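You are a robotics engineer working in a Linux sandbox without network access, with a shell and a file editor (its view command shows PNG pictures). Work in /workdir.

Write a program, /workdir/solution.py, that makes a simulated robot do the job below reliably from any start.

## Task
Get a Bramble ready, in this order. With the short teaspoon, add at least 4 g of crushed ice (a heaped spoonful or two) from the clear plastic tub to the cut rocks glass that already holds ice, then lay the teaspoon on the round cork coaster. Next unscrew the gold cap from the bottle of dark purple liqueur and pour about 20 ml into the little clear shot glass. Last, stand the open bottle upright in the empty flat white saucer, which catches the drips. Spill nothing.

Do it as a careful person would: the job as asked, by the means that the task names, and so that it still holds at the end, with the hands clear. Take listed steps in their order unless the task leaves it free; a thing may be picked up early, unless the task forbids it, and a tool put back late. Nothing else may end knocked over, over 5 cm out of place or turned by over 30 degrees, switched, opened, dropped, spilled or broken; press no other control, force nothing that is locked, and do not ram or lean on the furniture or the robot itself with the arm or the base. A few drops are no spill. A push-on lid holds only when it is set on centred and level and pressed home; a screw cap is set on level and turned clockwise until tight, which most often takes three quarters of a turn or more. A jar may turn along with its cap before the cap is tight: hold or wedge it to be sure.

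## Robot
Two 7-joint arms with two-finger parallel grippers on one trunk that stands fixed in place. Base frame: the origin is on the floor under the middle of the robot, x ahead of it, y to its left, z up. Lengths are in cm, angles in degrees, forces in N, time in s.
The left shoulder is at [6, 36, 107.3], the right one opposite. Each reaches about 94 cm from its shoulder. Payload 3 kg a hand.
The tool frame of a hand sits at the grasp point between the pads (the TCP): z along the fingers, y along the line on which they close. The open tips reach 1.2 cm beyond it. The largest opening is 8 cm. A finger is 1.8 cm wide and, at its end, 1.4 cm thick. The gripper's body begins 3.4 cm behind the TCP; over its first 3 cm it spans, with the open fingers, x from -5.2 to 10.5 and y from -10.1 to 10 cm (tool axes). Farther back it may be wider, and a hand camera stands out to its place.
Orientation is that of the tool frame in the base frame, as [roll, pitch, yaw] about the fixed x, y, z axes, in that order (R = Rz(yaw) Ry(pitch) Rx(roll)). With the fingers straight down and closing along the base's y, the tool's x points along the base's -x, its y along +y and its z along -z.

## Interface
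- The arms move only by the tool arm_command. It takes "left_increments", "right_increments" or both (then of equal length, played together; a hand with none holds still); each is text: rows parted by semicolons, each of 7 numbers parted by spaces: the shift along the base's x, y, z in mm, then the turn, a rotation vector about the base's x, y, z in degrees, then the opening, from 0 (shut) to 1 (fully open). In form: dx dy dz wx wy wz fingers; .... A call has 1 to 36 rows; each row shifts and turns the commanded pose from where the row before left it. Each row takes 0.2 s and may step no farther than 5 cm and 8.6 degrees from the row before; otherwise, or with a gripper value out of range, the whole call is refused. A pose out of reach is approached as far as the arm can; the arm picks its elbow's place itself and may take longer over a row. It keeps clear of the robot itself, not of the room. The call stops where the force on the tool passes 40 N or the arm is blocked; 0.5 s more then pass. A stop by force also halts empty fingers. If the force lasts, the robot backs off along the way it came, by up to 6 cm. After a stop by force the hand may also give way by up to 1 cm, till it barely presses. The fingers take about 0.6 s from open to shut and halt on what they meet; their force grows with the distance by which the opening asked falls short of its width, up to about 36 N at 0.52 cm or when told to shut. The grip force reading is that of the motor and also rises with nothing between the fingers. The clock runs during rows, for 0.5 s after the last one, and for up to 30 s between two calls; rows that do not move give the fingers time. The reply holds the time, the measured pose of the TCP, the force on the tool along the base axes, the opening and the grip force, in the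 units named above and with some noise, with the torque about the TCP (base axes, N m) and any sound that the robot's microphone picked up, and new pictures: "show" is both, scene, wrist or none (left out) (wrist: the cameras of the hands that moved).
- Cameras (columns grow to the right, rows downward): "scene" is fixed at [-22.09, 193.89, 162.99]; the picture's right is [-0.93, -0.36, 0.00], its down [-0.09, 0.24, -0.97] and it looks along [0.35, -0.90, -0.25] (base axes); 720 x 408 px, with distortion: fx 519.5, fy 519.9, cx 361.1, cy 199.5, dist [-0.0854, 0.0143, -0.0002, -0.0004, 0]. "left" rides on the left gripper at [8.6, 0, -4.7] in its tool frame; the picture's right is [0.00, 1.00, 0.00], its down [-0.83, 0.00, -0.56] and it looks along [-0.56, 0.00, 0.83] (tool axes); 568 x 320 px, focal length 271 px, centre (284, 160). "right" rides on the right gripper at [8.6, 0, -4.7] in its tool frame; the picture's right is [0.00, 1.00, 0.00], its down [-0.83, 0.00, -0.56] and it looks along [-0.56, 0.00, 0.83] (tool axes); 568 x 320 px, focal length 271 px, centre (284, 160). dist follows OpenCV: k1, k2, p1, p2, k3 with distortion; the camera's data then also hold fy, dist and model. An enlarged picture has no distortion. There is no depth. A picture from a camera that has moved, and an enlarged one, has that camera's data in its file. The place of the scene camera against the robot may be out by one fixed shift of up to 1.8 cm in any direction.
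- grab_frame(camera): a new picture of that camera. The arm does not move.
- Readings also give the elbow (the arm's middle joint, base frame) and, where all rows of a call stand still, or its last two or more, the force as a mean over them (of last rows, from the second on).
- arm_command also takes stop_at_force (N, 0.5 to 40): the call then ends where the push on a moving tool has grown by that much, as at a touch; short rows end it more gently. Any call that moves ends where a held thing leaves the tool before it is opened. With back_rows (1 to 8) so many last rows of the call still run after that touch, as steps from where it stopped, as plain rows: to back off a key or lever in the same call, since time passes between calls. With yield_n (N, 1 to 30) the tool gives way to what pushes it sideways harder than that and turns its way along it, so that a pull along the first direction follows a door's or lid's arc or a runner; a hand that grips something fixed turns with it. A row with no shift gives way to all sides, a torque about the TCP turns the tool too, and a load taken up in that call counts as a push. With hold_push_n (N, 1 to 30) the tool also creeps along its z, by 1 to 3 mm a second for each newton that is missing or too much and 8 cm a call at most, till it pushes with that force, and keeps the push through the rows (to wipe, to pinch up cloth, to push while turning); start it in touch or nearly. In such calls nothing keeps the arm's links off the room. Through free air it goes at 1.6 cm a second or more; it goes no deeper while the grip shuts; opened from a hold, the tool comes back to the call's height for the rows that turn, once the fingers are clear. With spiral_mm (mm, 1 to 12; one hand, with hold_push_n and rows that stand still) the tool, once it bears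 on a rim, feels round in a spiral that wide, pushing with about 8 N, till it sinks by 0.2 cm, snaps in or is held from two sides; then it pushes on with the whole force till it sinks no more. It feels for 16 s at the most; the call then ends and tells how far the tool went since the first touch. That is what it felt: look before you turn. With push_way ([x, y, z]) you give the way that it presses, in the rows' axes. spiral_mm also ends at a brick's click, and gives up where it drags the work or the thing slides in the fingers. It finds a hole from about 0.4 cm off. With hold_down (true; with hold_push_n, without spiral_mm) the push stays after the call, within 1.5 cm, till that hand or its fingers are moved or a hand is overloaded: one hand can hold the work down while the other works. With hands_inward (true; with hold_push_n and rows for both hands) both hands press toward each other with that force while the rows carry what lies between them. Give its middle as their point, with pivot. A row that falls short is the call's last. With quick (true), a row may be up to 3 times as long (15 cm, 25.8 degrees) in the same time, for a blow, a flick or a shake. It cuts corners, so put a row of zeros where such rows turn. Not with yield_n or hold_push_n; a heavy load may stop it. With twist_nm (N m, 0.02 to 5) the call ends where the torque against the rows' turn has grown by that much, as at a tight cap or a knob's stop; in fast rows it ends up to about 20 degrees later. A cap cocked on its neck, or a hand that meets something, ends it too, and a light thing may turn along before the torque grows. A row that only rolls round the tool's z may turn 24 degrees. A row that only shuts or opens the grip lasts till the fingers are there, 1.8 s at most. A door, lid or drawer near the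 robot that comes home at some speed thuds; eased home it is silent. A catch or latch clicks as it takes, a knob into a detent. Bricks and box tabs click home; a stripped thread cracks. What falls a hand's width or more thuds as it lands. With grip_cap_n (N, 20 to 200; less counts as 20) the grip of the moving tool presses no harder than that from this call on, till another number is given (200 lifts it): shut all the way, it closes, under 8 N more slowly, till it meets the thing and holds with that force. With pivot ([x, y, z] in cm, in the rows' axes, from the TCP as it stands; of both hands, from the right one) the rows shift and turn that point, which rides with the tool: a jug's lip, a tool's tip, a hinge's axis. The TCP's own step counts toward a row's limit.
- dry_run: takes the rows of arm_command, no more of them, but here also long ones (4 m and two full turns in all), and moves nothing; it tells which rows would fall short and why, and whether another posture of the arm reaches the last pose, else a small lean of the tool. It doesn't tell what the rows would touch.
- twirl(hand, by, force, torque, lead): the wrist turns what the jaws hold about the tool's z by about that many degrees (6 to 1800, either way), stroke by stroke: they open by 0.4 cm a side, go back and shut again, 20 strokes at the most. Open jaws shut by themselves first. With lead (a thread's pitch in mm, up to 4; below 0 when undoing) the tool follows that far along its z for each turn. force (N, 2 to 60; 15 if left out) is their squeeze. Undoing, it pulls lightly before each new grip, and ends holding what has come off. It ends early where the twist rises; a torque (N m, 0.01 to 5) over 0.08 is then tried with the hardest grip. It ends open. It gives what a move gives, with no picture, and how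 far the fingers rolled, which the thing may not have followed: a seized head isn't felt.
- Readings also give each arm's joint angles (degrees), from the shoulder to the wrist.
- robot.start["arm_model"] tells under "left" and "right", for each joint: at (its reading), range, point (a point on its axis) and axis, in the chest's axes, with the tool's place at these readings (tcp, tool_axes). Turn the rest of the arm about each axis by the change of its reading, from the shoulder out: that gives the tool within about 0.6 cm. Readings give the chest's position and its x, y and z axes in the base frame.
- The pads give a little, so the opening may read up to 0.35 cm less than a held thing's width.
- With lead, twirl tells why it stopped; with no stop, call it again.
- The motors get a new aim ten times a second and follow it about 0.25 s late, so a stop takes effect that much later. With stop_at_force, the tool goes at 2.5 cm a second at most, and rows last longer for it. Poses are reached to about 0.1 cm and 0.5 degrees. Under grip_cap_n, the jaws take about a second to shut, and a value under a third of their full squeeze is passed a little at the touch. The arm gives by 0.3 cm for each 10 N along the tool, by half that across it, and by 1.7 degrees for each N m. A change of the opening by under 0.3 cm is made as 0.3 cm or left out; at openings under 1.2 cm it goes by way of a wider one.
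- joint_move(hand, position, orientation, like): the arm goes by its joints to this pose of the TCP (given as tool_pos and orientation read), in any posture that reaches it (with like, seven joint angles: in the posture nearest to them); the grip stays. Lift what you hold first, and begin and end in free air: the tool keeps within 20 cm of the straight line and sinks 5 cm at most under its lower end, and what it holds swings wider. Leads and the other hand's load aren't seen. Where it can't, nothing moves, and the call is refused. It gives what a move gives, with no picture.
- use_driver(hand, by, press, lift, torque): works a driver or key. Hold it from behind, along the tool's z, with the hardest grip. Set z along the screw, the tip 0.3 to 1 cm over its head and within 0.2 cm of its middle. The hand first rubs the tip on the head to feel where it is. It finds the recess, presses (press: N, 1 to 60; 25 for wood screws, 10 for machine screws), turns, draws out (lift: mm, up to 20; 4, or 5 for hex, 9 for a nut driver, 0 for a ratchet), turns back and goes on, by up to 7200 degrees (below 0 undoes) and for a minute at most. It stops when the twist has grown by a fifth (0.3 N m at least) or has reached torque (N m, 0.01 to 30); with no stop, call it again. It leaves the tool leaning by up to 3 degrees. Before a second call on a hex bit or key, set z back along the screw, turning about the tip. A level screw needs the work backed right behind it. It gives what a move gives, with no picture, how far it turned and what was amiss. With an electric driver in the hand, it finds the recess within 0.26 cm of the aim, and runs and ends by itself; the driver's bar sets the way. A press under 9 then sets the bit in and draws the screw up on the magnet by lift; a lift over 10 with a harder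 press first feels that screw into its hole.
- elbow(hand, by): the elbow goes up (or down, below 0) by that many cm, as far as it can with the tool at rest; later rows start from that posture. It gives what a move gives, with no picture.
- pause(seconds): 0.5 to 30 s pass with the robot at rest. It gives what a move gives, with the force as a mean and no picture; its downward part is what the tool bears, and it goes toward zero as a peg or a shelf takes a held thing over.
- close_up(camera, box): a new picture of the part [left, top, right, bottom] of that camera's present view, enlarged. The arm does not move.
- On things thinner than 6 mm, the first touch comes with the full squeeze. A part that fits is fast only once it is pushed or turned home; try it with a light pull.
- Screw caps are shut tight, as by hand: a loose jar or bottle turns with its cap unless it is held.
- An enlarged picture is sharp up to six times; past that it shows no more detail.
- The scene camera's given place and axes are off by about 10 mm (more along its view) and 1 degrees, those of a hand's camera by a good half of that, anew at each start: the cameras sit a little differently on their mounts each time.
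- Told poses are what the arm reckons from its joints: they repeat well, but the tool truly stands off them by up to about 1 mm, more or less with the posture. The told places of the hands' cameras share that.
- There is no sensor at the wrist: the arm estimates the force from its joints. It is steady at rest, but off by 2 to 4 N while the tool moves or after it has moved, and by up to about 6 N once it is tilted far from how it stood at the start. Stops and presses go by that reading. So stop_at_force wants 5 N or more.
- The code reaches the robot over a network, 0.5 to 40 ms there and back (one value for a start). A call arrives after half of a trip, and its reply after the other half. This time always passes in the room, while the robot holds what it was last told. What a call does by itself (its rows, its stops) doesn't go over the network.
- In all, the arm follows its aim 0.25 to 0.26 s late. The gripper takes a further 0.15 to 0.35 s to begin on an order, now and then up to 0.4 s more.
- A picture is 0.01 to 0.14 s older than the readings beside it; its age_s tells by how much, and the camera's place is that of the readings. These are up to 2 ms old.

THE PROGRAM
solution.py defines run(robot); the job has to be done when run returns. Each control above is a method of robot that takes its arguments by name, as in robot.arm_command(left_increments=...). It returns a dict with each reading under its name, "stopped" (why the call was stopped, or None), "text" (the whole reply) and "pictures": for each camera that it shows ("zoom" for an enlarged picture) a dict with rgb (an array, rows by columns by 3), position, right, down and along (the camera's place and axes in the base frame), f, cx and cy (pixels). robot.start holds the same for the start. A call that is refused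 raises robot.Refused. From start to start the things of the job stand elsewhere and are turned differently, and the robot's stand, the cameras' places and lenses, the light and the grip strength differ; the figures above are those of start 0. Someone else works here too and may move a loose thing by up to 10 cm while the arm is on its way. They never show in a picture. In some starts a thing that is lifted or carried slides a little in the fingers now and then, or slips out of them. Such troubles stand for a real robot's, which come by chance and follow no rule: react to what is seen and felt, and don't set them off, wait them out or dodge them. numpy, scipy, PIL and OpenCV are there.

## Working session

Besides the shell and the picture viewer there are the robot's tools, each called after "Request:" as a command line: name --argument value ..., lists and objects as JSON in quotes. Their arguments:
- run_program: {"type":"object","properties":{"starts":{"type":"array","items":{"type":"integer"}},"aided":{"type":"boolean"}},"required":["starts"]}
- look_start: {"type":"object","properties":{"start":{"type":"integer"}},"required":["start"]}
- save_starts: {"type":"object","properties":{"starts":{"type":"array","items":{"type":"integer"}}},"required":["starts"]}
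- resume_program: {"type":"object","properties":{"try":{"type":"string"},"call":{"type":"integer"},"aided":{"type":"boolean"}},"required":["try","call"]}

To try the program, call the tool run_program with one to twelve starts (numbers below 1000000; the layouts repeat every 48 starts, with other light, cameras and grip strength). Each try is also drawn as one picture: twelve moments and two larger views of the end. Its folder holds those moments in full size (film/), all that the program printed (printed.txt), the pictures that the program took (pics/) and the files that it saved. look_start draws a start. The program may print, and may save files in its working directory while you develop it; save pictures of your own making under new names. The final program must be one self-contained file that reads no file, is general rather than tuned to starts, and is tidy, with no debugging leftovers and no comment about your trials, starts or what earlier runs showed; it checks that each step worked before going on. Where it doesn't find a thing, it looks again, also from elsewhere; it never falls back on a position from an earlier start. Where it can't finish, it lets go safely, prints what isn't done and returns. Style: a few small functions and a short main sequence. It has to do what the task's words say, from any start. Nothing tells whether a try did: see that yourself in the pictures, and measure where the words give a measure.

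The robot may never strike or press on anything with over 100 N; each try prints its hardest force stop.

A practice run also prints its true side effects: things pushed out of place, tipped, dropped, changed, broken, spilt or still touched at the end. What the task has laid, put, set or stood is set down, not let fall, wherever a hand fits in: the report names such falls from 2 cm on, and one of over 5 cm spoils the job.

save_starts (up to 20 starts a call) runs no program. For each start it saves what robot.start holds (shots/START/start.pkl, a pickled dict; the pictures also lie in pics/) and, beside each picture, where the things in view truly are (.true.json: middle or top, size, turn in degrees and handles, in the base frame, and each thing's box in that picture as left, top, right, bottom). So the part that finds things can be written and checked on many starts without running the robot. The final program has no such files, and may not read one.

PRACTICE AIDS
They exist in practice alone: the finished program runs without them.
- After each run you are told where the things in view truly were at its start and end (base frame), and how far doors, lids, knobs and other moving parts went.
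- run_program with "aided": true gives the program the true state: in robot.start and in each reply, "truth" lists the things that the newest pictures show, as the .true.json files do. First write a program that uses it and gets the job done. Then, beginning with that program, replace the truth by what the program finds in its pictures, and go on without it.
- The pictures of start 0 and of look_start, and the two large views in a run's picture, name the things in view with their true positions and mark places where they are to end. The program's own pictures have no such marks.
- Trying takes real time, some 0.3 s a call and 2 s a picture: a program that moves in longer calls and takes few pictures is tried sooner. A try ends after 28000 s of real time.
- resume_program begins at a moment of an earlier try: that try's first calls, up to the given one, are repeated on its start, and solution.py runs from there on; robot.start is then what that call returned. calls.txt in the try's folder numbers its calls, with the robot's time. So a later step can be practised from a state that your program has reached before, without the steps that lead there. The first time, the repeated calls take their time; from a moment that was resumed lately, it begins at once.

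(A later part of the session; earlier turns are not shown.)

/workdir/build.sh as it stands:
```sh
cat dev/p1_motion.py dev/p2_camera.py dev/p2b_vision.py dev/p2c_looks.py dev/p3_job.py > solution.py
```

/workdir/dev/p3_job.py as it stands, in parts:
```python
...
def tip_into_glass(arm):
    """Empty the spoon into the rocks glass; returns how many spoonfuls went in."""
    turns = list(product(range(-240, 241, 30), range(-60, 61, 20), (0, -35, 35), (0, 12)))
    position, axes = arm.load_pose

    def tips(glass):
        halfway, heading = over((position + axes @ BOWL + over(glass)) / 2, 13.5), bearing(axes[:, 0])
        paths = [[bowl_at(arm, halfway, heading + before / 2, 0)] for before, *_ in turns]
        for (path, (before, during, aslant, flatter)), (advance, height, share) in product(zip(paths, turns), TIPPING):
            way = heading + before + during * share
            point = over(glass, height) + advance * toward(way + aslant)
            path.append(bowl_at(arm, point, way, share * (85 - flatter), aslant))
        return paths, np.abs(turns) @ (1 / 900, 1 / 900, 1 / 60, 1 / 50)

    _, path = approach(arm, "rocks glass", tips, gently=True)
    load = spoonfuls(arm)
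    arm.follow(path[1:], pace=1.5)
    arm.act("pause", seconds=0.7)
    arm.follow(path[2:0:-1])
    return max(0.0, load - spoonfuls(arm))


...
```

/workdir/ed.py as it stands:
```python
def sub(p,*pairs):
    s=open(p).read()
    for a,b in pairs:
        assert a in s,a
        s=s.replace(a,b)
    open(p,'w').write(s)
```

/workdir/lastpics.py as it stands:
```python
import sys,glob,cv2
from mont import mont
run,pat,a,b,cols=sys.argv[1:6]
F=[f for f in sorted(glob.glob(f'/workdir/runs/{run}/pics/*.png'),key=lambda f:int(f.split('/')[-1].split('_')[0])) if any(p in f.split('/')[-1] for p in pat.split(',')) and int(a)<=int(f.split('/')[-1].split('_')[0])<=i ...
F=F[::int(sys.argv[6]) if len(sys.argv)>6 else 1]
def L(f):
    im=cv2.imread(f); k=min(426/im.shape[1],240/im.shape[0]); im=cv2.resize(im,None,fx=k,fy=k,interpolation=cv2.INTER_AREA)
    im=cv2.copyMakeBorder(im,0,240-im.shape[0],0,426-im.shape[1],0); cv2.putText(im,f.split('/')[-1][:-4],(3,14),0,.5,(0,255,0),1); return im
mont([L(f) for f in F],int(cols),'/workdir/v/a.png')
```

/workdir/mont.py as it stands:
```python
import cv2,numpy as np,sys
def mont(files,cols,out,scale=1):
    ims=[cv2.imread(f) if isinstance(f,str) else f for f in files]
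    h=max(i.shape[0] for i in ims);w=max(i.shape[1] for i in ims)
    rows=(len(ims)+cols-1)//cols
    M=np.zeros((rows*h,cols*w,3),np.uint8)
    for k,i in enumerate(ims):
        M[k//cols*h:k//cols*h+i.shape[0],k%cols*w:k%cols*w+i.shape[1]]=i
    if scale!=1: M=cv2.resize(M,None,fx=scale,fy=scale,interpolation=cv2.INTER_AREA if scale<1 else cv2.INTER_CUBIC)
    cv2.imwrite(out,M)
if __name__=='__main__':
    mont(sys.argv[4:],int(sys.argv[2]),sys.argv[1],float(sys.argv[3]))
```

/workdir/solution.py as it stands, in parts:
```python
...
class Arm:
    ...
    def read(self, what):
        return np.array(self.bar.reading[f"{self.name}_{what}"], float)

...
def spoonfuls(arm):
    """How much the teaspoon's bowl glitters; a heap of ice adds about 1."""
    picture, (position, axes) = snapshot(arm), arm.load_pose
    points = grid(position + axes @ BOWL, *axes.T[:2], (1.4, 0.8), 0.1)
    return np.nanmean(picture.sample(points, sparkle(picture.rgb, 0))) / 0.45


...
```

View /workdir/v/b.png

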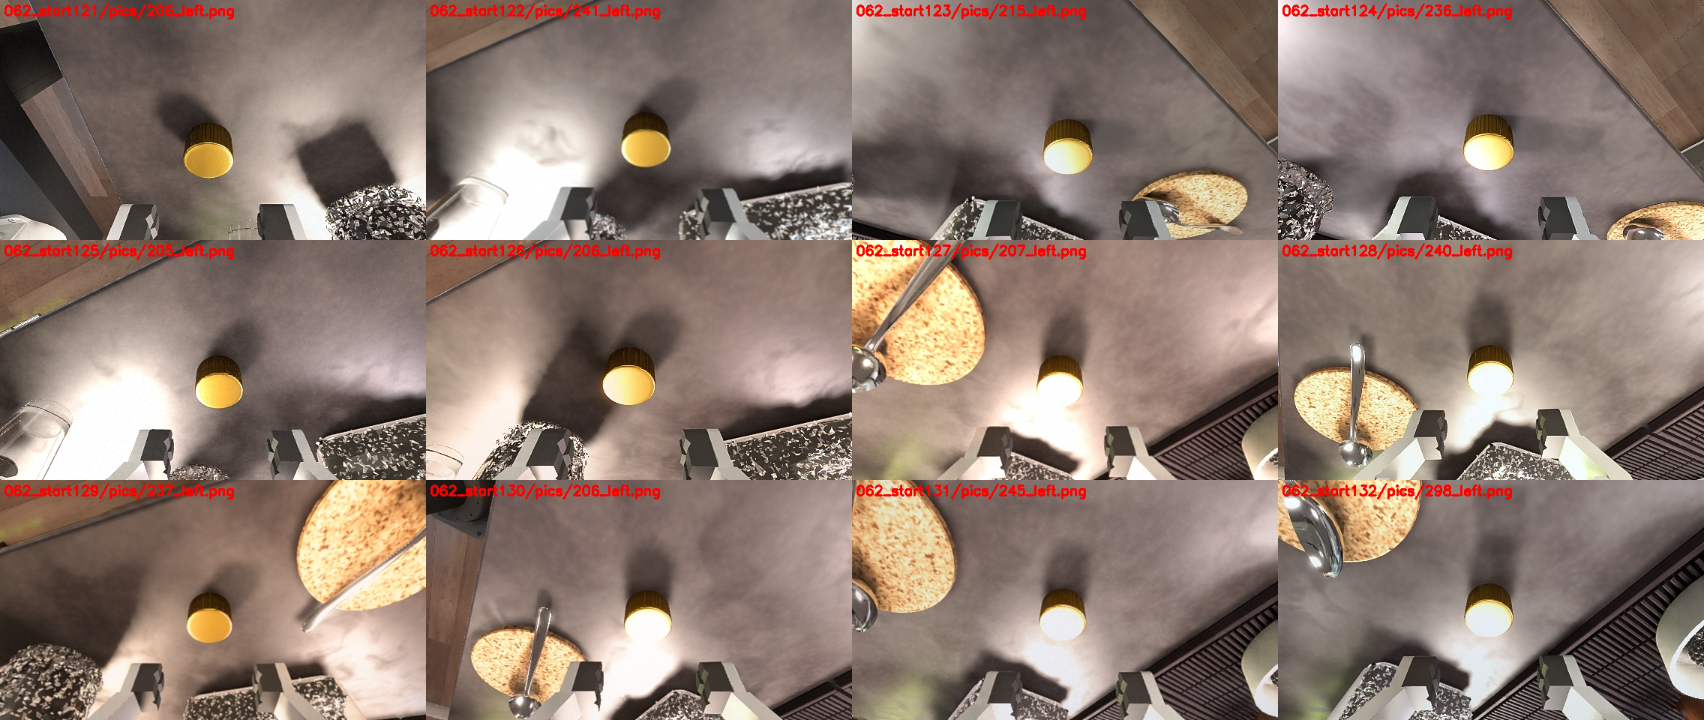

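View /workdir/v/c.png

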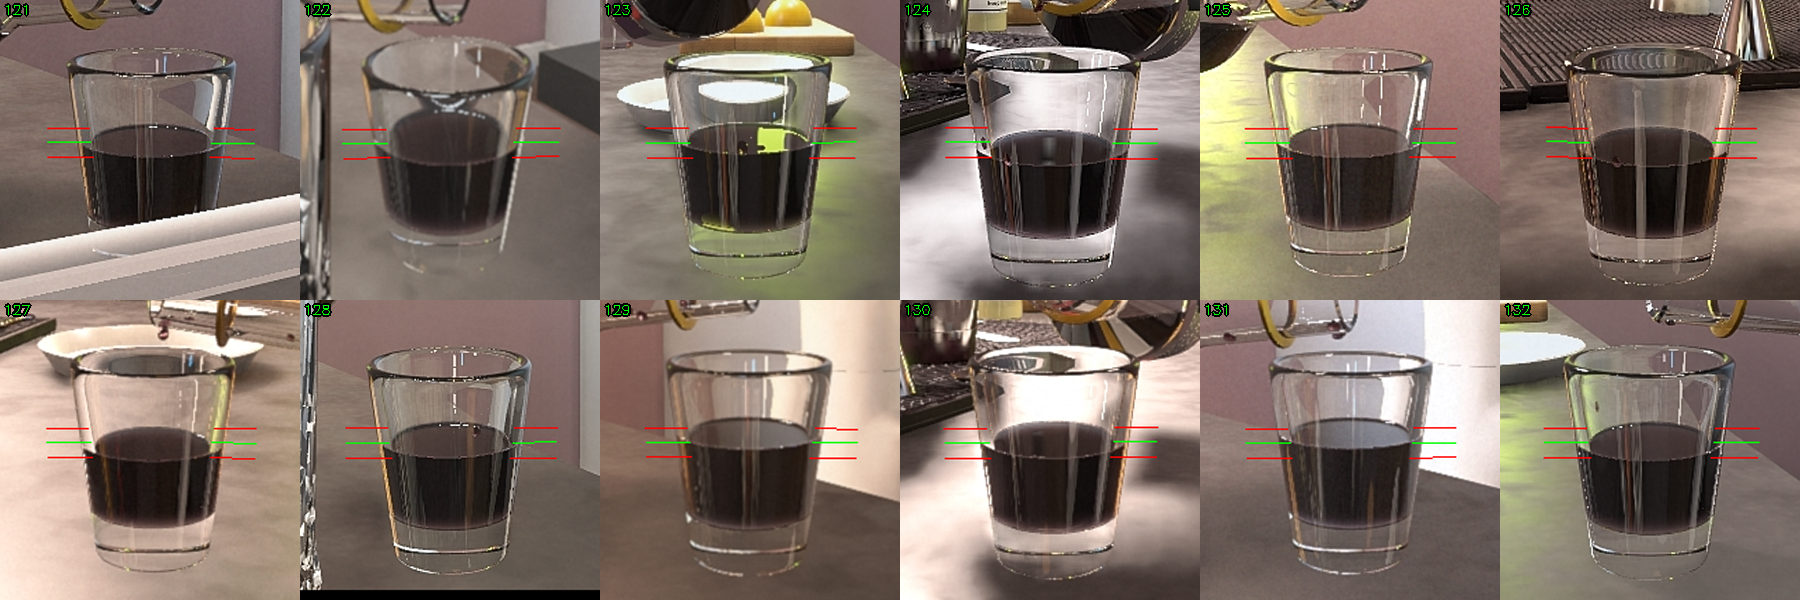

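View /workdir/v/d.png

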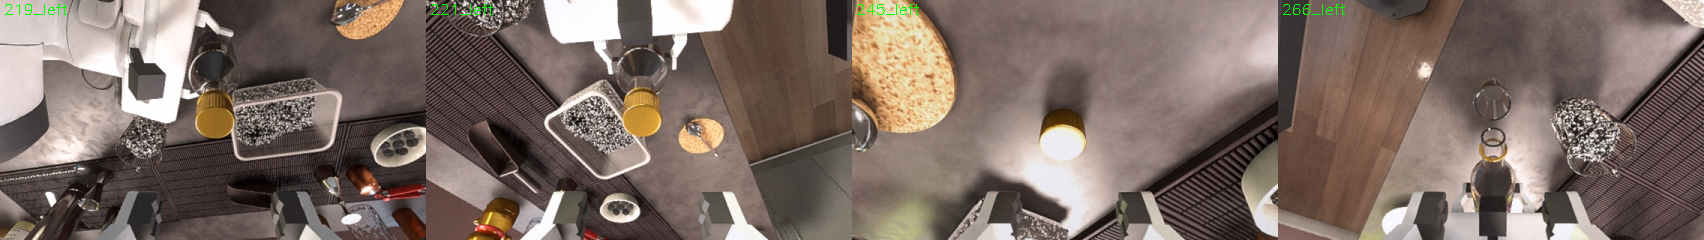

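View /workdir/v/a.png

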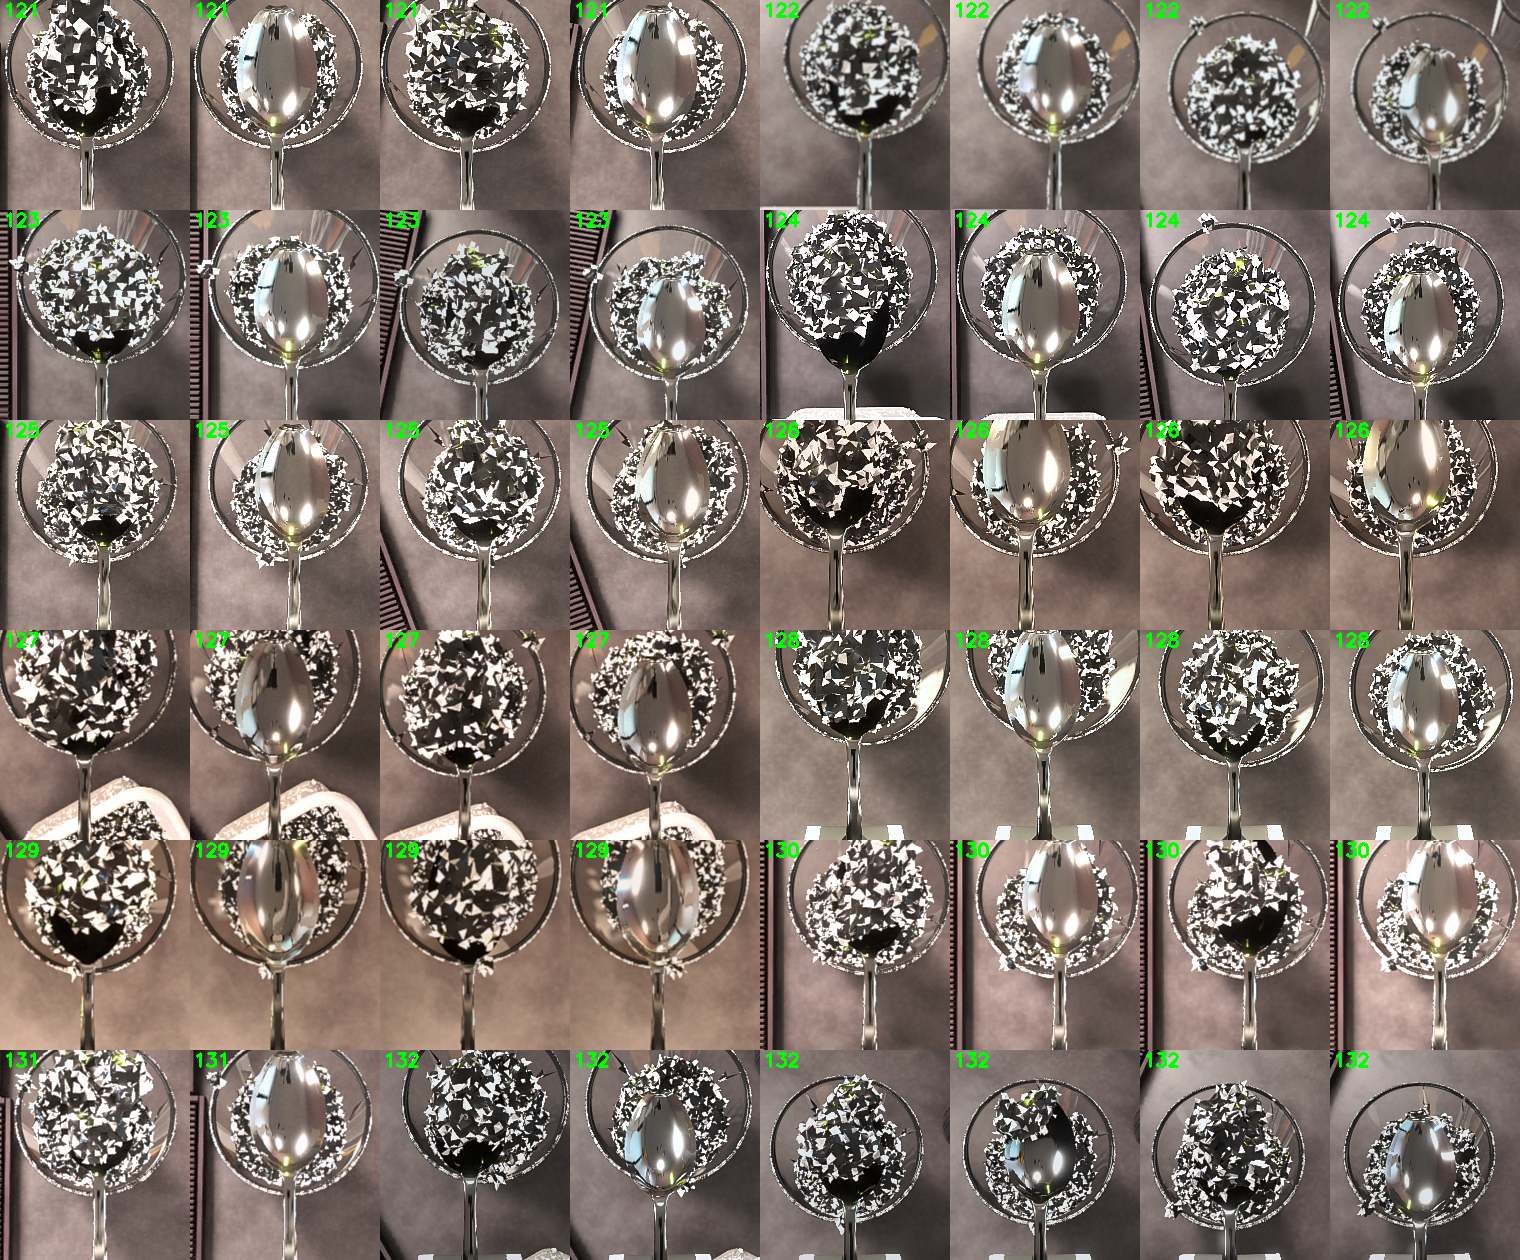

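```bash
cd /workdir && python3 - <<'E'
from ed import sub
sub('dev/p3_job.py',
('''    """Empty the spoon into the rocks glass; returns how many spoonfuls went in."""''','''    """Empty the spoon into the rocks glass; returns what share of a heaped spoonful went in."""'''),
('    return max(0.0, load - spoonfuls(arm))\n','    return np.clip(load - spoonfuls(arm), 0, 1)\n'))
E
bash build.sh && cp solution.py final_v5.py && diff final_v4.py final_v5.py; awk 'length>120' solution.py; python3 - <<'E'
import ast,re
s=open('/workdir/solution.py').read(); t=ast.parse(s)
names=[n.name for n in ast.walk(t) if isinstance(n,(ast.FunctionDef,ast.ClassDef))]+[x.id for n in t.body if isinstance(n,ast.Assign) for x in ast.walk(n.targets[0]) if isinstance(x,ast.Name)]
print('unused:',[n for n in names if len(re.findall(r'\b'+n+r'\b',s))<2])
E
```

```text
1137c1137
<     """Empty the spoon into the rocks glass; returns how many spoonfuls went in."""
---
>     """Empty the spoon into the rocks glass; returns what share of a heaped spoonful went in."""
1155c1155
<     return max(0.0, load - spoonfuls(arm))
---
>     return np.clip(load - spoonfuls(arm), 0, 1)
unused: ['run']
```

Request:
run_program --starts '[133,134,135,136,137,138,139,140,141,142,143,144]'

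```text
start 133: the program ran to its end; ended at 1339 s after 1115 calls; force stops 0; side effects: tasting glass tipped; liqueur/cap on the floor; spilled 179 ml or g; tasting glass was pushed out of place; liqueur/cap was dropped, not set down; something was spilt; picture: runs/063_start133/film.png
truly, at the start (base frame, cm): teaspoon middle [61.7, 21.7, 90.7], turned -155.0 degrees; ice tub middle [77.0, 25.0, 94.3], turned 90.0 degrees; cut rocks glass middle [76.3, 8.4, 94.8], turned 58.0 degrees; spare coaster middle [69.7, 43.4, 90.3], turned 122.0 degrees; blackberry liqueur bottle middle [72.9, -13.0, 101.1], turned -130.0 degrees; shot glass middle [63.3, 1.9, 93.0], turned -147.0 degrees; lemon slice dish middle [73.4, -31.3, 90.9], turned -74.0 degrees; lid middle [72.9, -13.0, 111.6], turned -130.0 degrees
truly, at the end (base frame, cm): teaspoon middle [69.8, 44.1, 91.2], turned -100.0 degrees; ice tub middle [77.0, 25.0, 94.3], turned 90.0 degrees; cut rocks glass middle [76.3, 8.4, 94.8], turned 58.0 degrees; spare coaster middle [69.7, 43.4, 90.3], turned 122.0 degrees; blackberry liqueur bottle middle [60.1, -6.3, 101.1], turned -125.0 degrees; shot glass middle [59.0, 8.0, 92.1], turned -127.0 degrees; lemon slice dish middle [73.4, -31.3, 90.9], turned -74.0 degrees
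Setback: the bottle has slid in the fingers.
Setback: the cap does not come off.
Setback: the left arm did not get there: stopped in row 4 (left hand): the held thing left the tool; the commanded pose is now the measured one.
Setback: the shot glass is not to be found.
Setback: the shot glass is not to be found.
Setback: the shot glass is not to be found.
Setback: the right arm did not get there: stopped in row 18 (right hand): the held thing left the tool; the commanded pose is now the measured one.
Setback: the level in the shot glass does not rise.
Setback: the shot glass is not to be found.
Setback: the shot glass is not to be found.
Setback: the shot glass is not under the bottle.
Setback: the shot glass is not under the bottle.
Not done: pouring the liqueur, standing the bottle in the saucer.

start 134: the program ran to its end; ended at 508 s after 392 calls; force stops 0; side effects: none; picture: runs/063_start134/film.png
truly, at the start (base frame, cm): teaspoon middle [54.8, 19.4, 90.7], turned -169.0 degrees; ice tub middle [72.0, 20.0, 94.3], turned 90.0 degrees; cut rocks glass middle [64.7, 1.5, 94.8], turned 166.0 degrees; spare coaster middle [60.0, 39.7, 90.3], turned 164.0 degrees; blackberry liqueur bottle middle [53.4, -21.5, 101.1], turned -17.0 degrees; shot glass middle [62.6, -10.3, 93.0], turned -141.0 degrees; lemon slice dish middle [67.2, -33.5, 90.9], turned 94.0 degrees; lid middle [53.4, -21.5, 111.6], turned -17.0 degrees
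truly, at the end (base frame, cm): teaspoon middle [60.1, 40.3, 91.2], turned -77.0 degrees; ice tub middle [72.0, 20.0, 94.3], turned 90.0 degrees; cut rocks glass middle [64.7, 1.5, 94.8], turned 166.0 degrees; spare coaster middle [60.2, 39.7, 90.3], turned 166.0 degrees; blackberry liqueur bottle middle [67.1, -33.5, 101.6], turned -1.0 degrees; shot glass middle [62.6, -10.3, 93.0], turned -141.0 degrees; lemon slice dish middle [67.2, -33.5, 90.9], turned 94.0 degrees
Done: the ice is in, and 19 ml are poured.

start 135: the program ran to its end; ended at 405 s after 324 calls; force stops 0; side effects: none; picture: runs/063_start135/film.png
truly, at the start (base frame, cm): teaspoon middle [57.5, 19.1, 90.7], turned -90.0 degrees; ice tub middle [72.0, 25.0, 94.3], turned 90.0 degrees; cut rocks glass middle [73.4, 8.6, 94.8], turned 2.0 degrees; spare coaster middle [54.6, 39.5, 90.3], turned -152.0 degrees; blackberry liqueur bottle middle [54.0, -10.5, 101.1], turned 146.0 degrees; shot glass middle [59.7, 1.9, 93.0], turned -92.0 degrees; lemon slice dish middle [67.2, -34.7, 90.9], turned -119.0 degrees; lid middle [54.0, -10.5, 111.6], turned 146.0 degrees
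truly, at the end (base frame, cm): teaspoon middle [54.9, 40.2, 91.2], turned -101.0 degrees; ice tub middle [72.0, 25.0, 94.3], turned 90.0 degrees; cut rocks glass middle [73.4, 8.6, 94.8], turned 2.0 degrees; spare coaster middle [54.7, 39.5, 90.3], turned -152.0 degrees; blackberry liqueur bottle middle [66.8, -34.6, 101.6], turned 82.0 degrees; shot glass middle [59.7, 1.9, 93.0], turned -92.0 degrees; lemon slice dish middle [67.2, -34.7, 90.9], turned -119.0 degrees; lemon half middle [58.0, -75.0, 94.0], turned 140.0 degrees
truly, parts that move: right glass cupboard door turns from 0 (shut) to 108 (open) degrees: 0 at the start, 0 to 0 on the way, 0 at the end; top bar drawer unit drawer slides from 0 (shut) to 475 (open) mm: 0 at the start, 0 to 0 on the way, 0 at the end
Done: the ice is in, and 20 ml are poured.

start 136: the program ran to its end; ended at 451 s after 352 calls; force stops 0; side effects: none; picture: runs/063_start136/film.png
truly, at the start (base frame, cm): teaspoon middle [56.8, 20.6, 90.7], turned -78.0 degrees; ice tub middle [77.0, 25.0, 94.3], turned 90.0 degrees; cut rocks glass middle [74.7, -2.7, 94.8], turned 113.0 degrees; spare coaster middle [67.7, 42.0, 90.3], turned 90.0 degrees; blackberry liqueur bottle middle [57.5, -13.1, 101.1], turned 109.0 degrees; shot glass middle [61.7, -4.3, 93.0], turned 51.0 degrees; lemon slice dish middle [65.3, -40.0, 90.9], turned -141.0 degrees; lid middle [57.5, -13.1, 111.6], turned 108.0 degrees
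truly, at the end (base frame, cm): teaspoon middle [67.6, 42.7, 91.2], turned -80.0 degrees; ice tub middle [77.0, 25.0, 94.3], turned 90.0 degrees; cut rocks glass middle [74.7, -2.7, 94.8], turned 113.0 degrees; spare coaster middle [67.7, 42.0, 90.3], turned 90.0 degrees; blackberry liqueur bottle middle [65.2, -39.8, 101.6], turned 62.0 degrees; shot glass middle [61.7, -4.3, 93.0], turned 51.0 degrees; lemon slice dish middle [65.3, -40.0, 90.9], turned -141.0 degrees
truly, parts that move: cat's switch slides from 0 (shut) to 8 (open) mm: 0 at the start, 0 to 0 on the way, 0 at the end; second bar drawer unit drawer slides from 0 (shut) to 475 (open) mm: 0 at the start, 0 to 0 on the way, 0 at the end
Setback: the teaspoon has been moved.
Done: the ice is in, and 20 ml are poured.

start 137: the program ran to its end; ended at 431 s after 342 calls; force stops 0; side effects: none; picture: runs/063_start137/film.png
truly, at the start (base frame, cm): teaspoon middle [54.1, 18.1, 90.7], turned -107.0 degrees; ice tub middle [67.0, 25.0, 94.3], turned 90.0 degrees; cut rocks glass middle [67.1, 5.1, 94.8], turned 107.0 degrees; spare coaster middle [48.2, 33.3, 90.3], turned 11.0 degrees; blackberry liqueur bottle middle [48.1, 2.5, 101.1], turned 151.0 degrees; shot glass middle [57.0, -4.9, 93.0], turned 123.0 degrees; lemon slice dish middle [63.2, -35.3, 90.9], turned -80.0 degrees; lid middle [48.1, 2.5, 111.6], turned 151.0 degrees; spirit measure middle [79.5, -17.5, 95.4], turned 90.0 degrees; steel shaker middle [84.5, -27.5, 99.8], turned 90.0 degrees
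truly, at the end (base frame, cm): teaspoon middle [48.3, 33.8, 91.2], turned -99.0 degrees; ice tub middle [67.0, 25.0, 94.3], turned 90.0 degrees; cut rocks glass middle [67.1, 5.1, 94.8], turned 106.0 degrees; spare coaster middle [48.2, 33.3, 90.3], turned 11.0 degrees; blackberry liqueur bottle middle [63.3, -34.9, 101.6], turned 171.0 degrees; shot glass middle [57.0, -4.9, 93.0], turned 123.0 degrees; lemon slice dish middle [63.2, -35.3, 90.9], turned -79.0 degrees; lemon half middle [53.0, -75.0, 94.0], turned 140.0 degrees; lemon half middle [59.0, -66.5, 94.0], turned -170.0 degrees
Done: the ice is in, and 21 ml are poured.

start 138: the program ran to its end; ended at 461 s after 387 calls; force stops 0; side effects: none; picture: runs/063_start138/film.png
truly, at the start (base frame, cm): teaspoon middle [58.4, 19.1, 90.7], turned -110.0 degrees; ice tub middle [77.0, 25.0, 94.3], turned 90.0 degrees; cut rocks glass middle [70.9, 2.8, 94.8], turned -47.0 degrees; spare coaster middle [58.9, 34.3, 90.3], turned 64.0 degrees; blackberry liqueur bottle middle [72.8, -25.2, 101.1], turned -3.0 degrees; shot glass middle [68.8, -7.6, 93.0], turned -63.0 degrees; lemon slice dish middle [69.5, -44.8, 90.9], turned 112.0 degrees; lid middle [72.8, -25.2, 111.6], turned -3.0 degrees
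truly, at the end (base frame, cm): teaspoon middle [59.0, 35.0, 91.2], turned -100.0 degrees; ice tub middle [77.0, 25.0, 94.3], turned 90.0 degrees; cut rocks glass middle [70.9, 2.8, 94.8], turned -47.0 degrees; spare coaster middle [58.9, 34.3, 90.3], turned 64.0 degrees; blackberry liqueur bottle middle [69.4, -44.7, 101.6], turned -51.0 degrees; shot glass middle [68.8, -7.6, 93.0], turned -63.0 degrees; lemon slice dish middle [69.5, -44.8, 90.9], turned 112.0 degrees
truly, parts that move: right glass cupboard door turns from 0 (shut) to 108 (open) degrees: 0 at the start, 0 to 0 on the way, 0 at the end; top bar drawer unit drawer slides from 0 (shut) to 475 (open) mm: 0 at the start, 0 to 0 on the way, 0 at the end
Done: the ice is in, and 20 ml are poured.

start 139: the program ran to its end; ended at 453 s after 363 calls; force stops 0; side effects: none; picture: runs/063_start139/film.png
truly, at the start (base frame, cm): teaspoon middle [54.3, 21.4, 90.7], turned 17.0 degrees; ice tub middle [72.0, 20.0, 94.3], turned 90.0 degrees; cut rocks glass middle [70.8, -3.7, 94.8], turned -177.0 degrees; spare coaster middle [60.4, 39.5, 90.3], turned 101.0 degrees; blackberry liqueur bottle middle [74.7, -30.2, 101.1], turned -94.0 degrees; shot glass middle [62.1, -9.6, 93.0], turned -10.0 degrees; lemon slice dish middle [63.0, -47.8, 90.9], turned 81.0 degrees; lid middle [74.7, -30.2, 111.6], turned -94.0 degrees
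truly, at the end (base frame, cm): teaspoon middle [60.2, 40.4, 91.2], turned -80.0 degrees; ice tub middle [72.0, 20.0, 94.3], turned 90.0 degrees; cut rocks glass middle [70.8, -3.7, 94.8], turned -177.0 degrees; spare coaster middle [60.4, 39.5, 90.3], turned 101.0 degrees; blackberry liqueur bottle middle [62.8, -47.3, 101.6], turned -110.0 degrees; shot glass middle [62.1, -9.6, 93.0], turned -10.0 degrees; lemon slice dish middle [63.0, -47.8, 90.9], turned 81.0 degrees
truly, parts that move: right glass cupboard door turns from 0 (shut) to 108 (open) degrees: 0 at the start, 0 to 0 on the way, 0 at the end; top bar drawer unit drawer slides from 0 (shut) to 475 (open) mm: 0 at the start, 0 to 0 on the way, 0 at the end
Setback: the left arm did not get there: stopped in row 4 (left hand): the held thing left the tool; the commanded pose is now the measured one.
Done: the ice is in, and 21 ml are poured.

start 140: the program ran to its end; ended at 389 s after 312 calls; force stops 0; side effects: none; picture: runs/063_start140/film.png
truly, at the start (base frame, cm): teaspoon middle [55.1, 20.8, 90.7], turned 76.0 degrees; ice tub middle [72.0, 25.0, 94.3], turned 90.0 degrees; cut rocks glass middle [70.0, 2.7, 94.8], turned -144.0 degrees; spare coaster middle [57.6, 40.3, 90.3], turned -30.0 degrees; blackberry liqueur bottle middle [53.1, -15.6, 101.1], turned -11.0 degrees; shot glass middle [61.8, -9.7, 93.0], turned 26.0 degrees; lemon slice dish middle [64.0, -38.1, 90.9], turned -112.0 degrees; lid middle [53.1, -15.6, 111.6], turned -11.0 degrees
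truly, at the end (base frame, cm): teaspoon middle [57.8, 40.9, 91.2], turned -100.0 degrees; ice tub middle [72.0, 25.0, 94.3], turned 90.0 degrees; cut rocks glass middle [70.0, 2.7, 94.8], turned -144.0 degrees; spare coaster middle [57.6, 40.3, 90.3], turned -30.0 degrees; blackberry liqueur bottle middle [64.0, -37.7, 101.6], turned -58.0 degrees; shot glass middle [61.8, -9.7, 93.0], turned 26.0 degrees; lemon slice dish middle [64.0, -38.1, 90.9], turned -112.0 degrees; lemon half middle [58.0, -75.0, 94.0], turned 140.0 degrees
Done: the ice is in, and 21 ml are poured.

start 141: the program ran to its end; ended at 484 s after 451 calls; force stops 0; side effects: none; picture: runs/063_start141/film.png
truly, at the start (base frame, cm): teaspoon middle [53.4, 24.8, 90.7], turned 98.0 degrees; ice tub middle [72.0, 25.0, 94.3], turned 90.0 degrees; cut rocks glass middle [64.3, 4.0, 94.8], turned 67.0 degrees; spare coaster middle [57.8, 42.1, 90.3], turned 83.0 degrees; blackberry liqueur bottle middle [73.1, -15.2, 101.1], turned 169.0 degrees; shot glass middle [56.5, -7.5, 93.0], turned 160.0 degrees; lemon slice dish middle [63.5, -33.1, 90.9], turned -94.0 degrees; lid middle [73.1, -15.2, 111.6], turned 169.0 degrees
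truly, at the end (base frame, cm): teaspoon middle [57.6, 43.4, 91.2], turned -80.0 degrees; ice tub middle [72.0, 25.0, 94.3], turned 90.0 degrees; cut rocks glass middle [64.3, 4.0, 94.8], turned 67.0 degrees; spare coaster middle [57.8, 42.0, 90.3], turned 83.0 degrees; blackberry liqueur bottle middle [63.4, -32.5, 101.6], turned 166.0 degrees; shot glass middle [56.5, -7.5, 93.0], turned 160.0 degrees; lemon slice dish middle [63.5, -33.1, 90.9], turned -93.0 degrees; lemon half middle [58.0, -75.0, 94.0], turned 140.0 degrees
Setback: the level in the shot glass does not rise.
Done: the ice is in, and 23 ml are poured.

start 142: the program ran to its end; ended at 432 s after 359 calls; force stops 0; side effects: none; picture: runs/063_start142/film.png
truly, at the start (base frame, cm): teaspoon middle [54.0, 19.4, 90.7], turned -91.0 degrees; ice tub middle [72.0, 25.0, 94.3], turned 90.0 degrees; cut rocks glass middle [71.0, -0.2, 94.8], turned 160.0 degrees; spare coaster middle [58.0, 41.7, 90.3], turned -15.0 degrees; blackberry liqueur bottle middle [70.2, -12.9, 101.1], turned 155.0 degrees; shot glass middle [60.5, -10.7, 93.0], turned 70.0 degrees; lemon slice dish middle [62.2, -44.4, 90.9], turned 126.0 degrees; lid middle [70.2, -12.9, 111.6], turned 155.0 degrees; steel shaker middle [89.5, -27.5, 99.8], turned 90.0 degrees; spirit measure middle [84.5, -17.5, 95.4], turned 90.0 degrees; bar spoon middle [81.6, -34.5, 91.4], turned 91.0 degrees
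truly, at the end (base frame, cm): teaspoon middle [58.1, 42.3, 91.2], turned -100.0 degrees; ice tub middle [72.0, 25.0, 94.3], turned 90.0 degrees; cut rocks glass middle [71.0, -0.2, 94.8], turned 160.0 degrees; spare coaster middle [58.0, 41.7, 90.3], turned -15.0 degrees; blackberry liqueur bottle middle [62.6, -43.8, 101.6], turned 86.0 degrees; shot glass middle [60.5, -10.7, 93.0], turned 70.0 degrees; lemon slice dish middle [62.2, -44.4, 90.9], turned 126.0 degrees; lemon half middle [58.0, -75.0, 94.0], turned 140.0 degrees
truly, parts that move: top bar drawer unit drawer slides from 0 (shut) to 475 (open) mm: 0 at the start, 0 to 0 on the way, 0 at the end
Setback: the bottle has slid in the fingers.
Done: the ice is in, and 19 ml are poured.

start 143: the program ran to its end; ended at 401 s after 318 calls; force stops 0; side effects: none; picture: runs/063_start143/film.png
truly, at the start (base frame, cm): teaspoon middle [57.9, 17.7, 90.7], turned 112.0 degrees; ice tub middle [77.0, 25.0, 94.3], turned 90.0 degrees; cut rocks glass middle [75.7, 4.6, 94.8], turned 160.0 degrees; spare coaster middle [70.5, 42.0, 90.3], turned -65.0 degrees; blackberry liqueur bottle middle [76.2, -21.5, 101.1], turned 71.0 degrees; shot glass middle [65.9, -7.2, 93.0], turned -37.0 degrees; lemon slice dish middle [74.5, -37.9, 90.9], turned -176.0 degrees; lid middle [76.2, -21.5, 111.6], turned 71.0 degrees
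truly, at the end (base frame, cm): teaspoon middle [70.2, 42.6, 91.2], turned -60.0 degrees; ice tub middle [77.0, 25.0, 94.3], turned 90.0 degrees; cut rocks glass middle [75.7, 4.6, 94.8], turned 160.0 degrees; spare coaster middle [70.6, 41.9, 90.3], turned -65.0 degrees; blackberry liqueur bottle middle [74.7, -37.3, 101.6], turned 30.0 degrees; shot glass middle [65.9, -7.2, 93.0], turned -37.0 degrees; lemon slice dish middle [74.5, -37.9, 90.9], turned -176.0 degrees
Done: the ice is in, and 21 ml are poured.

start 144: the program ran to its end; ended at 442 s after 348 calls; force stops 0; side effects: none; picture: runs/063_start144/film.png
truly, at the start (base frame, cm): teaspoon middle [56.4, 19.3, 90.7], turned 16.0 degrees; ice tub middle [72.0, 25.0, 94.3], turned 90.0 degrees; cut rocks glass middle [71.7, 3.7, 94.8], turned -85.0 degrees; spare coaster middle [56.6, 33.9, 90.3], turned 150.0 degrees; blackberry liqueur bottle middle [73.4, -16.3, 101.1], turned -77.0 degrees; shot glass middle [61.2, -12.6, 93.0], turned 30.0 degrees; lemon slice dish middle [56.8, -30.1, 90.9], turned -125.0 degrees; lid middle [73.4, -16.3, 111.6], turned -77.0 degrees
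truly, at the end (base frame, cm): teaspoon middle [56.2, 34.6, 91.2], turned -61.0 degrees; ice tub middle [72.0, 25.0, 94.3], turned 90.0 degrees; cut rocks glass middle [71.7, 3.7, 94.8], turned -85.0 degrees; spare coaster middle [56.6, 33.8, 90.3], turned 149.0 degrees; blackberry liqueur bottle middle [57.0, -30.1, 101.6], turned -65.0 degrees; shot glass middle [61.2, -12.6, 93.0], turned 30.0 degrees; lemon slice dish middle [56.8, -30.1, 90.9], turned -125.0 degrees; lemon half middle [58.0, -75.0, 94.0], turned 140.0 degrees
truly, parts that move: top bar drawer unit drawer slides from 0 (shut) to 475 (open) mm: 0 at the start, 0 to 0 on the way, 0 at the end
Setback: the bottle has slid in the fingers.
Done: the ice is in, and 18 ml are poured.
```

```bash
cd /workdir && r=runs/063_start133; ls $r/pics | grep png | sort -n | grep -v zoom | tr '\n' ' ' | cut -c380-2000; echo; n=$(grep -n twirl $r/calls.txt | head -1 | cut -d: -f1); sed -n "$((n-45)),$((n+75))p" $r/calls.txt | awk '{printf "%s:%s:%s ", $1,$2,substr($4,1,5)}'; python3 lastpics.py 063_start133 left,right 200 420 4
```

```text
png 156_left.png 160_left.png 164_left.png 170_left.png 172_left.png 179_left.png 180_left.png 194_right.png 196_right.png 198_right.png 230_right.png 232_right.png 234_right.png 247_left.png 250_left.png 278_left.png 280_left.png 300_left.png 307_left.png 314_left.png 326_left.png 332_left.png 336_left.png 340_left.png 345_left.png 349_left.png 353_left.png 357_left.png 375_left.png 386_left.png 393_left.png 397_left.png 401_left.png 405_left.png 409_left.png 413_left.png 418_left.png 435_left.png 447_left.png 453_left.png 457_left.png 461_left.png 465_left.png 470_left.png 474_left.png 478_left.png 492_left.png 498_left.png 505_left.png 511_left.png 515_left.png 519_left.png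 525_left.png 531_left.png 538_left.png 544_left.png 548_left.png 552_left.png 556_left.png 560_left.png 564_left.png 569_left.png 595_right.png 597_right.png 599_right.png 606_left.png 626_right.png 630_right.png 645_right.png 647_right.png 649_right.png 655_left.png 666_left.png 673_left.png 677_left.png 888_left.png 905_left.png 909_left.png 913_left.png 917_left.png 921_left.png 927_left.png 931_left.png 943_left.png 950_left.png 956_left.png 962_left.png 966_left.png 970_left.png 974_left.png 980_left.png 986_left.png 992_left.png 997_left.png 1019_right.png 1021_right.png 1023_right.png 1029_left.png 1041_left.png 1047_left.png 1051_left.png 1055_left.png 1059_left.png 1063_left.png 1069_left.png 1073_left.png 1088_left.png 1100_left.png 1117_left.png 1131_left.png 1135_left.png 1140_left.png 1144_left.png 1148_left.png 

177:261.0:arm_c 178:262.2:arm_c 179:264.7:arm_c 180:265.5:joint 181:265.5:dry_r 182:266.3:arm_c 183:266.3:dry_r 184:267.8:arm_c 185:272.3:joint 186:272.3:dry_r 187:273.8:arm_c 188:274.6:joint 189:274.6:dry_r 190:275.4:arm_c 191:276.2:joint 192:276.2:dry_r 193:276.9:arm_c 194:277.8:joint 195:277.8:dry_r 196:278.5:arm_c 197:279.2:arm_c 198:282.9:joint 199:282.9:dry_r 200:284.2:arm_c 201:284.3:grab_ 202:285.5:arm_c 203:285.5:grab_ 204:286.7:arm_c 205:286.7:grab_ 206:289.5:arm_c 207:291.1:arm_c 208:292.8:dry_r 209:294.1:arm_c 210:295.9:arm_c 211:299.4:arm_c 212:300.2:arm_c 213:301.3:arm_c 214:304.6:joint 215:304.6:dry_r 216:305.3:arm_c 217:305.4:grab_ 218:307.7:arm_c 219:307.7:grab_ 220:309.7:arm_c 221:313.8:arm_c 222:347.7:twirl 223:348.8:arm_c 224:349.6:arm_c 225:351.2:arm_c 226:352.3:arm_c 227:353.2:arm_c 228:353.3:dry_r 229:355.0:arm_c 230:358.1:joint 231:358.1:dry_r 232:358.8:arm_c 233:359.6:joint 234:359.6:dry_r 235:360.3:arm_c 236:362.1:dry_r 237:364.0:arm_c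 238:365.8:arm_c 239:369.9:arm_c 240:370.6:arm_c 241:371.3:arm_c 242:374.3:joint 243:374.4:dry_r 244:375.1:arm_c 245:375.1:grab_ 246:377.5:arm_c 247:377.5:grab_ 248:378.6:arm_c 249:382.6:arm_c 250:402.4:twirl 251:403.6:arm_c 252:404.3:arm_c 253:406.1:arm_c 254:408.3:arm_c 255:409.1:dry_r 256:410.1:arm_c 257:411.3:arm_c 258:411.3:dry_r 259:412.6:arm_c 260:415.5:joint 261:415.5:dry_r 262:416.2:arm_c 263:419.7:joint 264:419.7:dry_r 265:421.1:arm_c 266:421.1:grab_ 267:421.5:dry_r 268:423.0:arm_c 269:425.8:joint 270:425.8:dry_r 271:426.5:arm_c 272:426.5:grab_ 273:430.1:joint 274:430.2:dry_r 275:430.9:arm_c 276:435.0:joint 277:435.0:dry_r 278:436.9:arm_c 279:436.9:grab_ 280:437.3:dry_r 281:438.6:arm_c 282:441.6:joint 283:441.6:dry_r 284:443.1:arm_c 285:444.0:dry_r 286:451.4:arm_c 287:455.4:joint 288:455.4:dry_r 289:456.7:arm_c 290:456.7:grab_ 291:457.3:dry_r 292:459.4:arm_c 293:462.4:joint 294:462.4:dry_r 295:463.2:arm_c 296:463.2:grab_ 297:466.7:joint 
```

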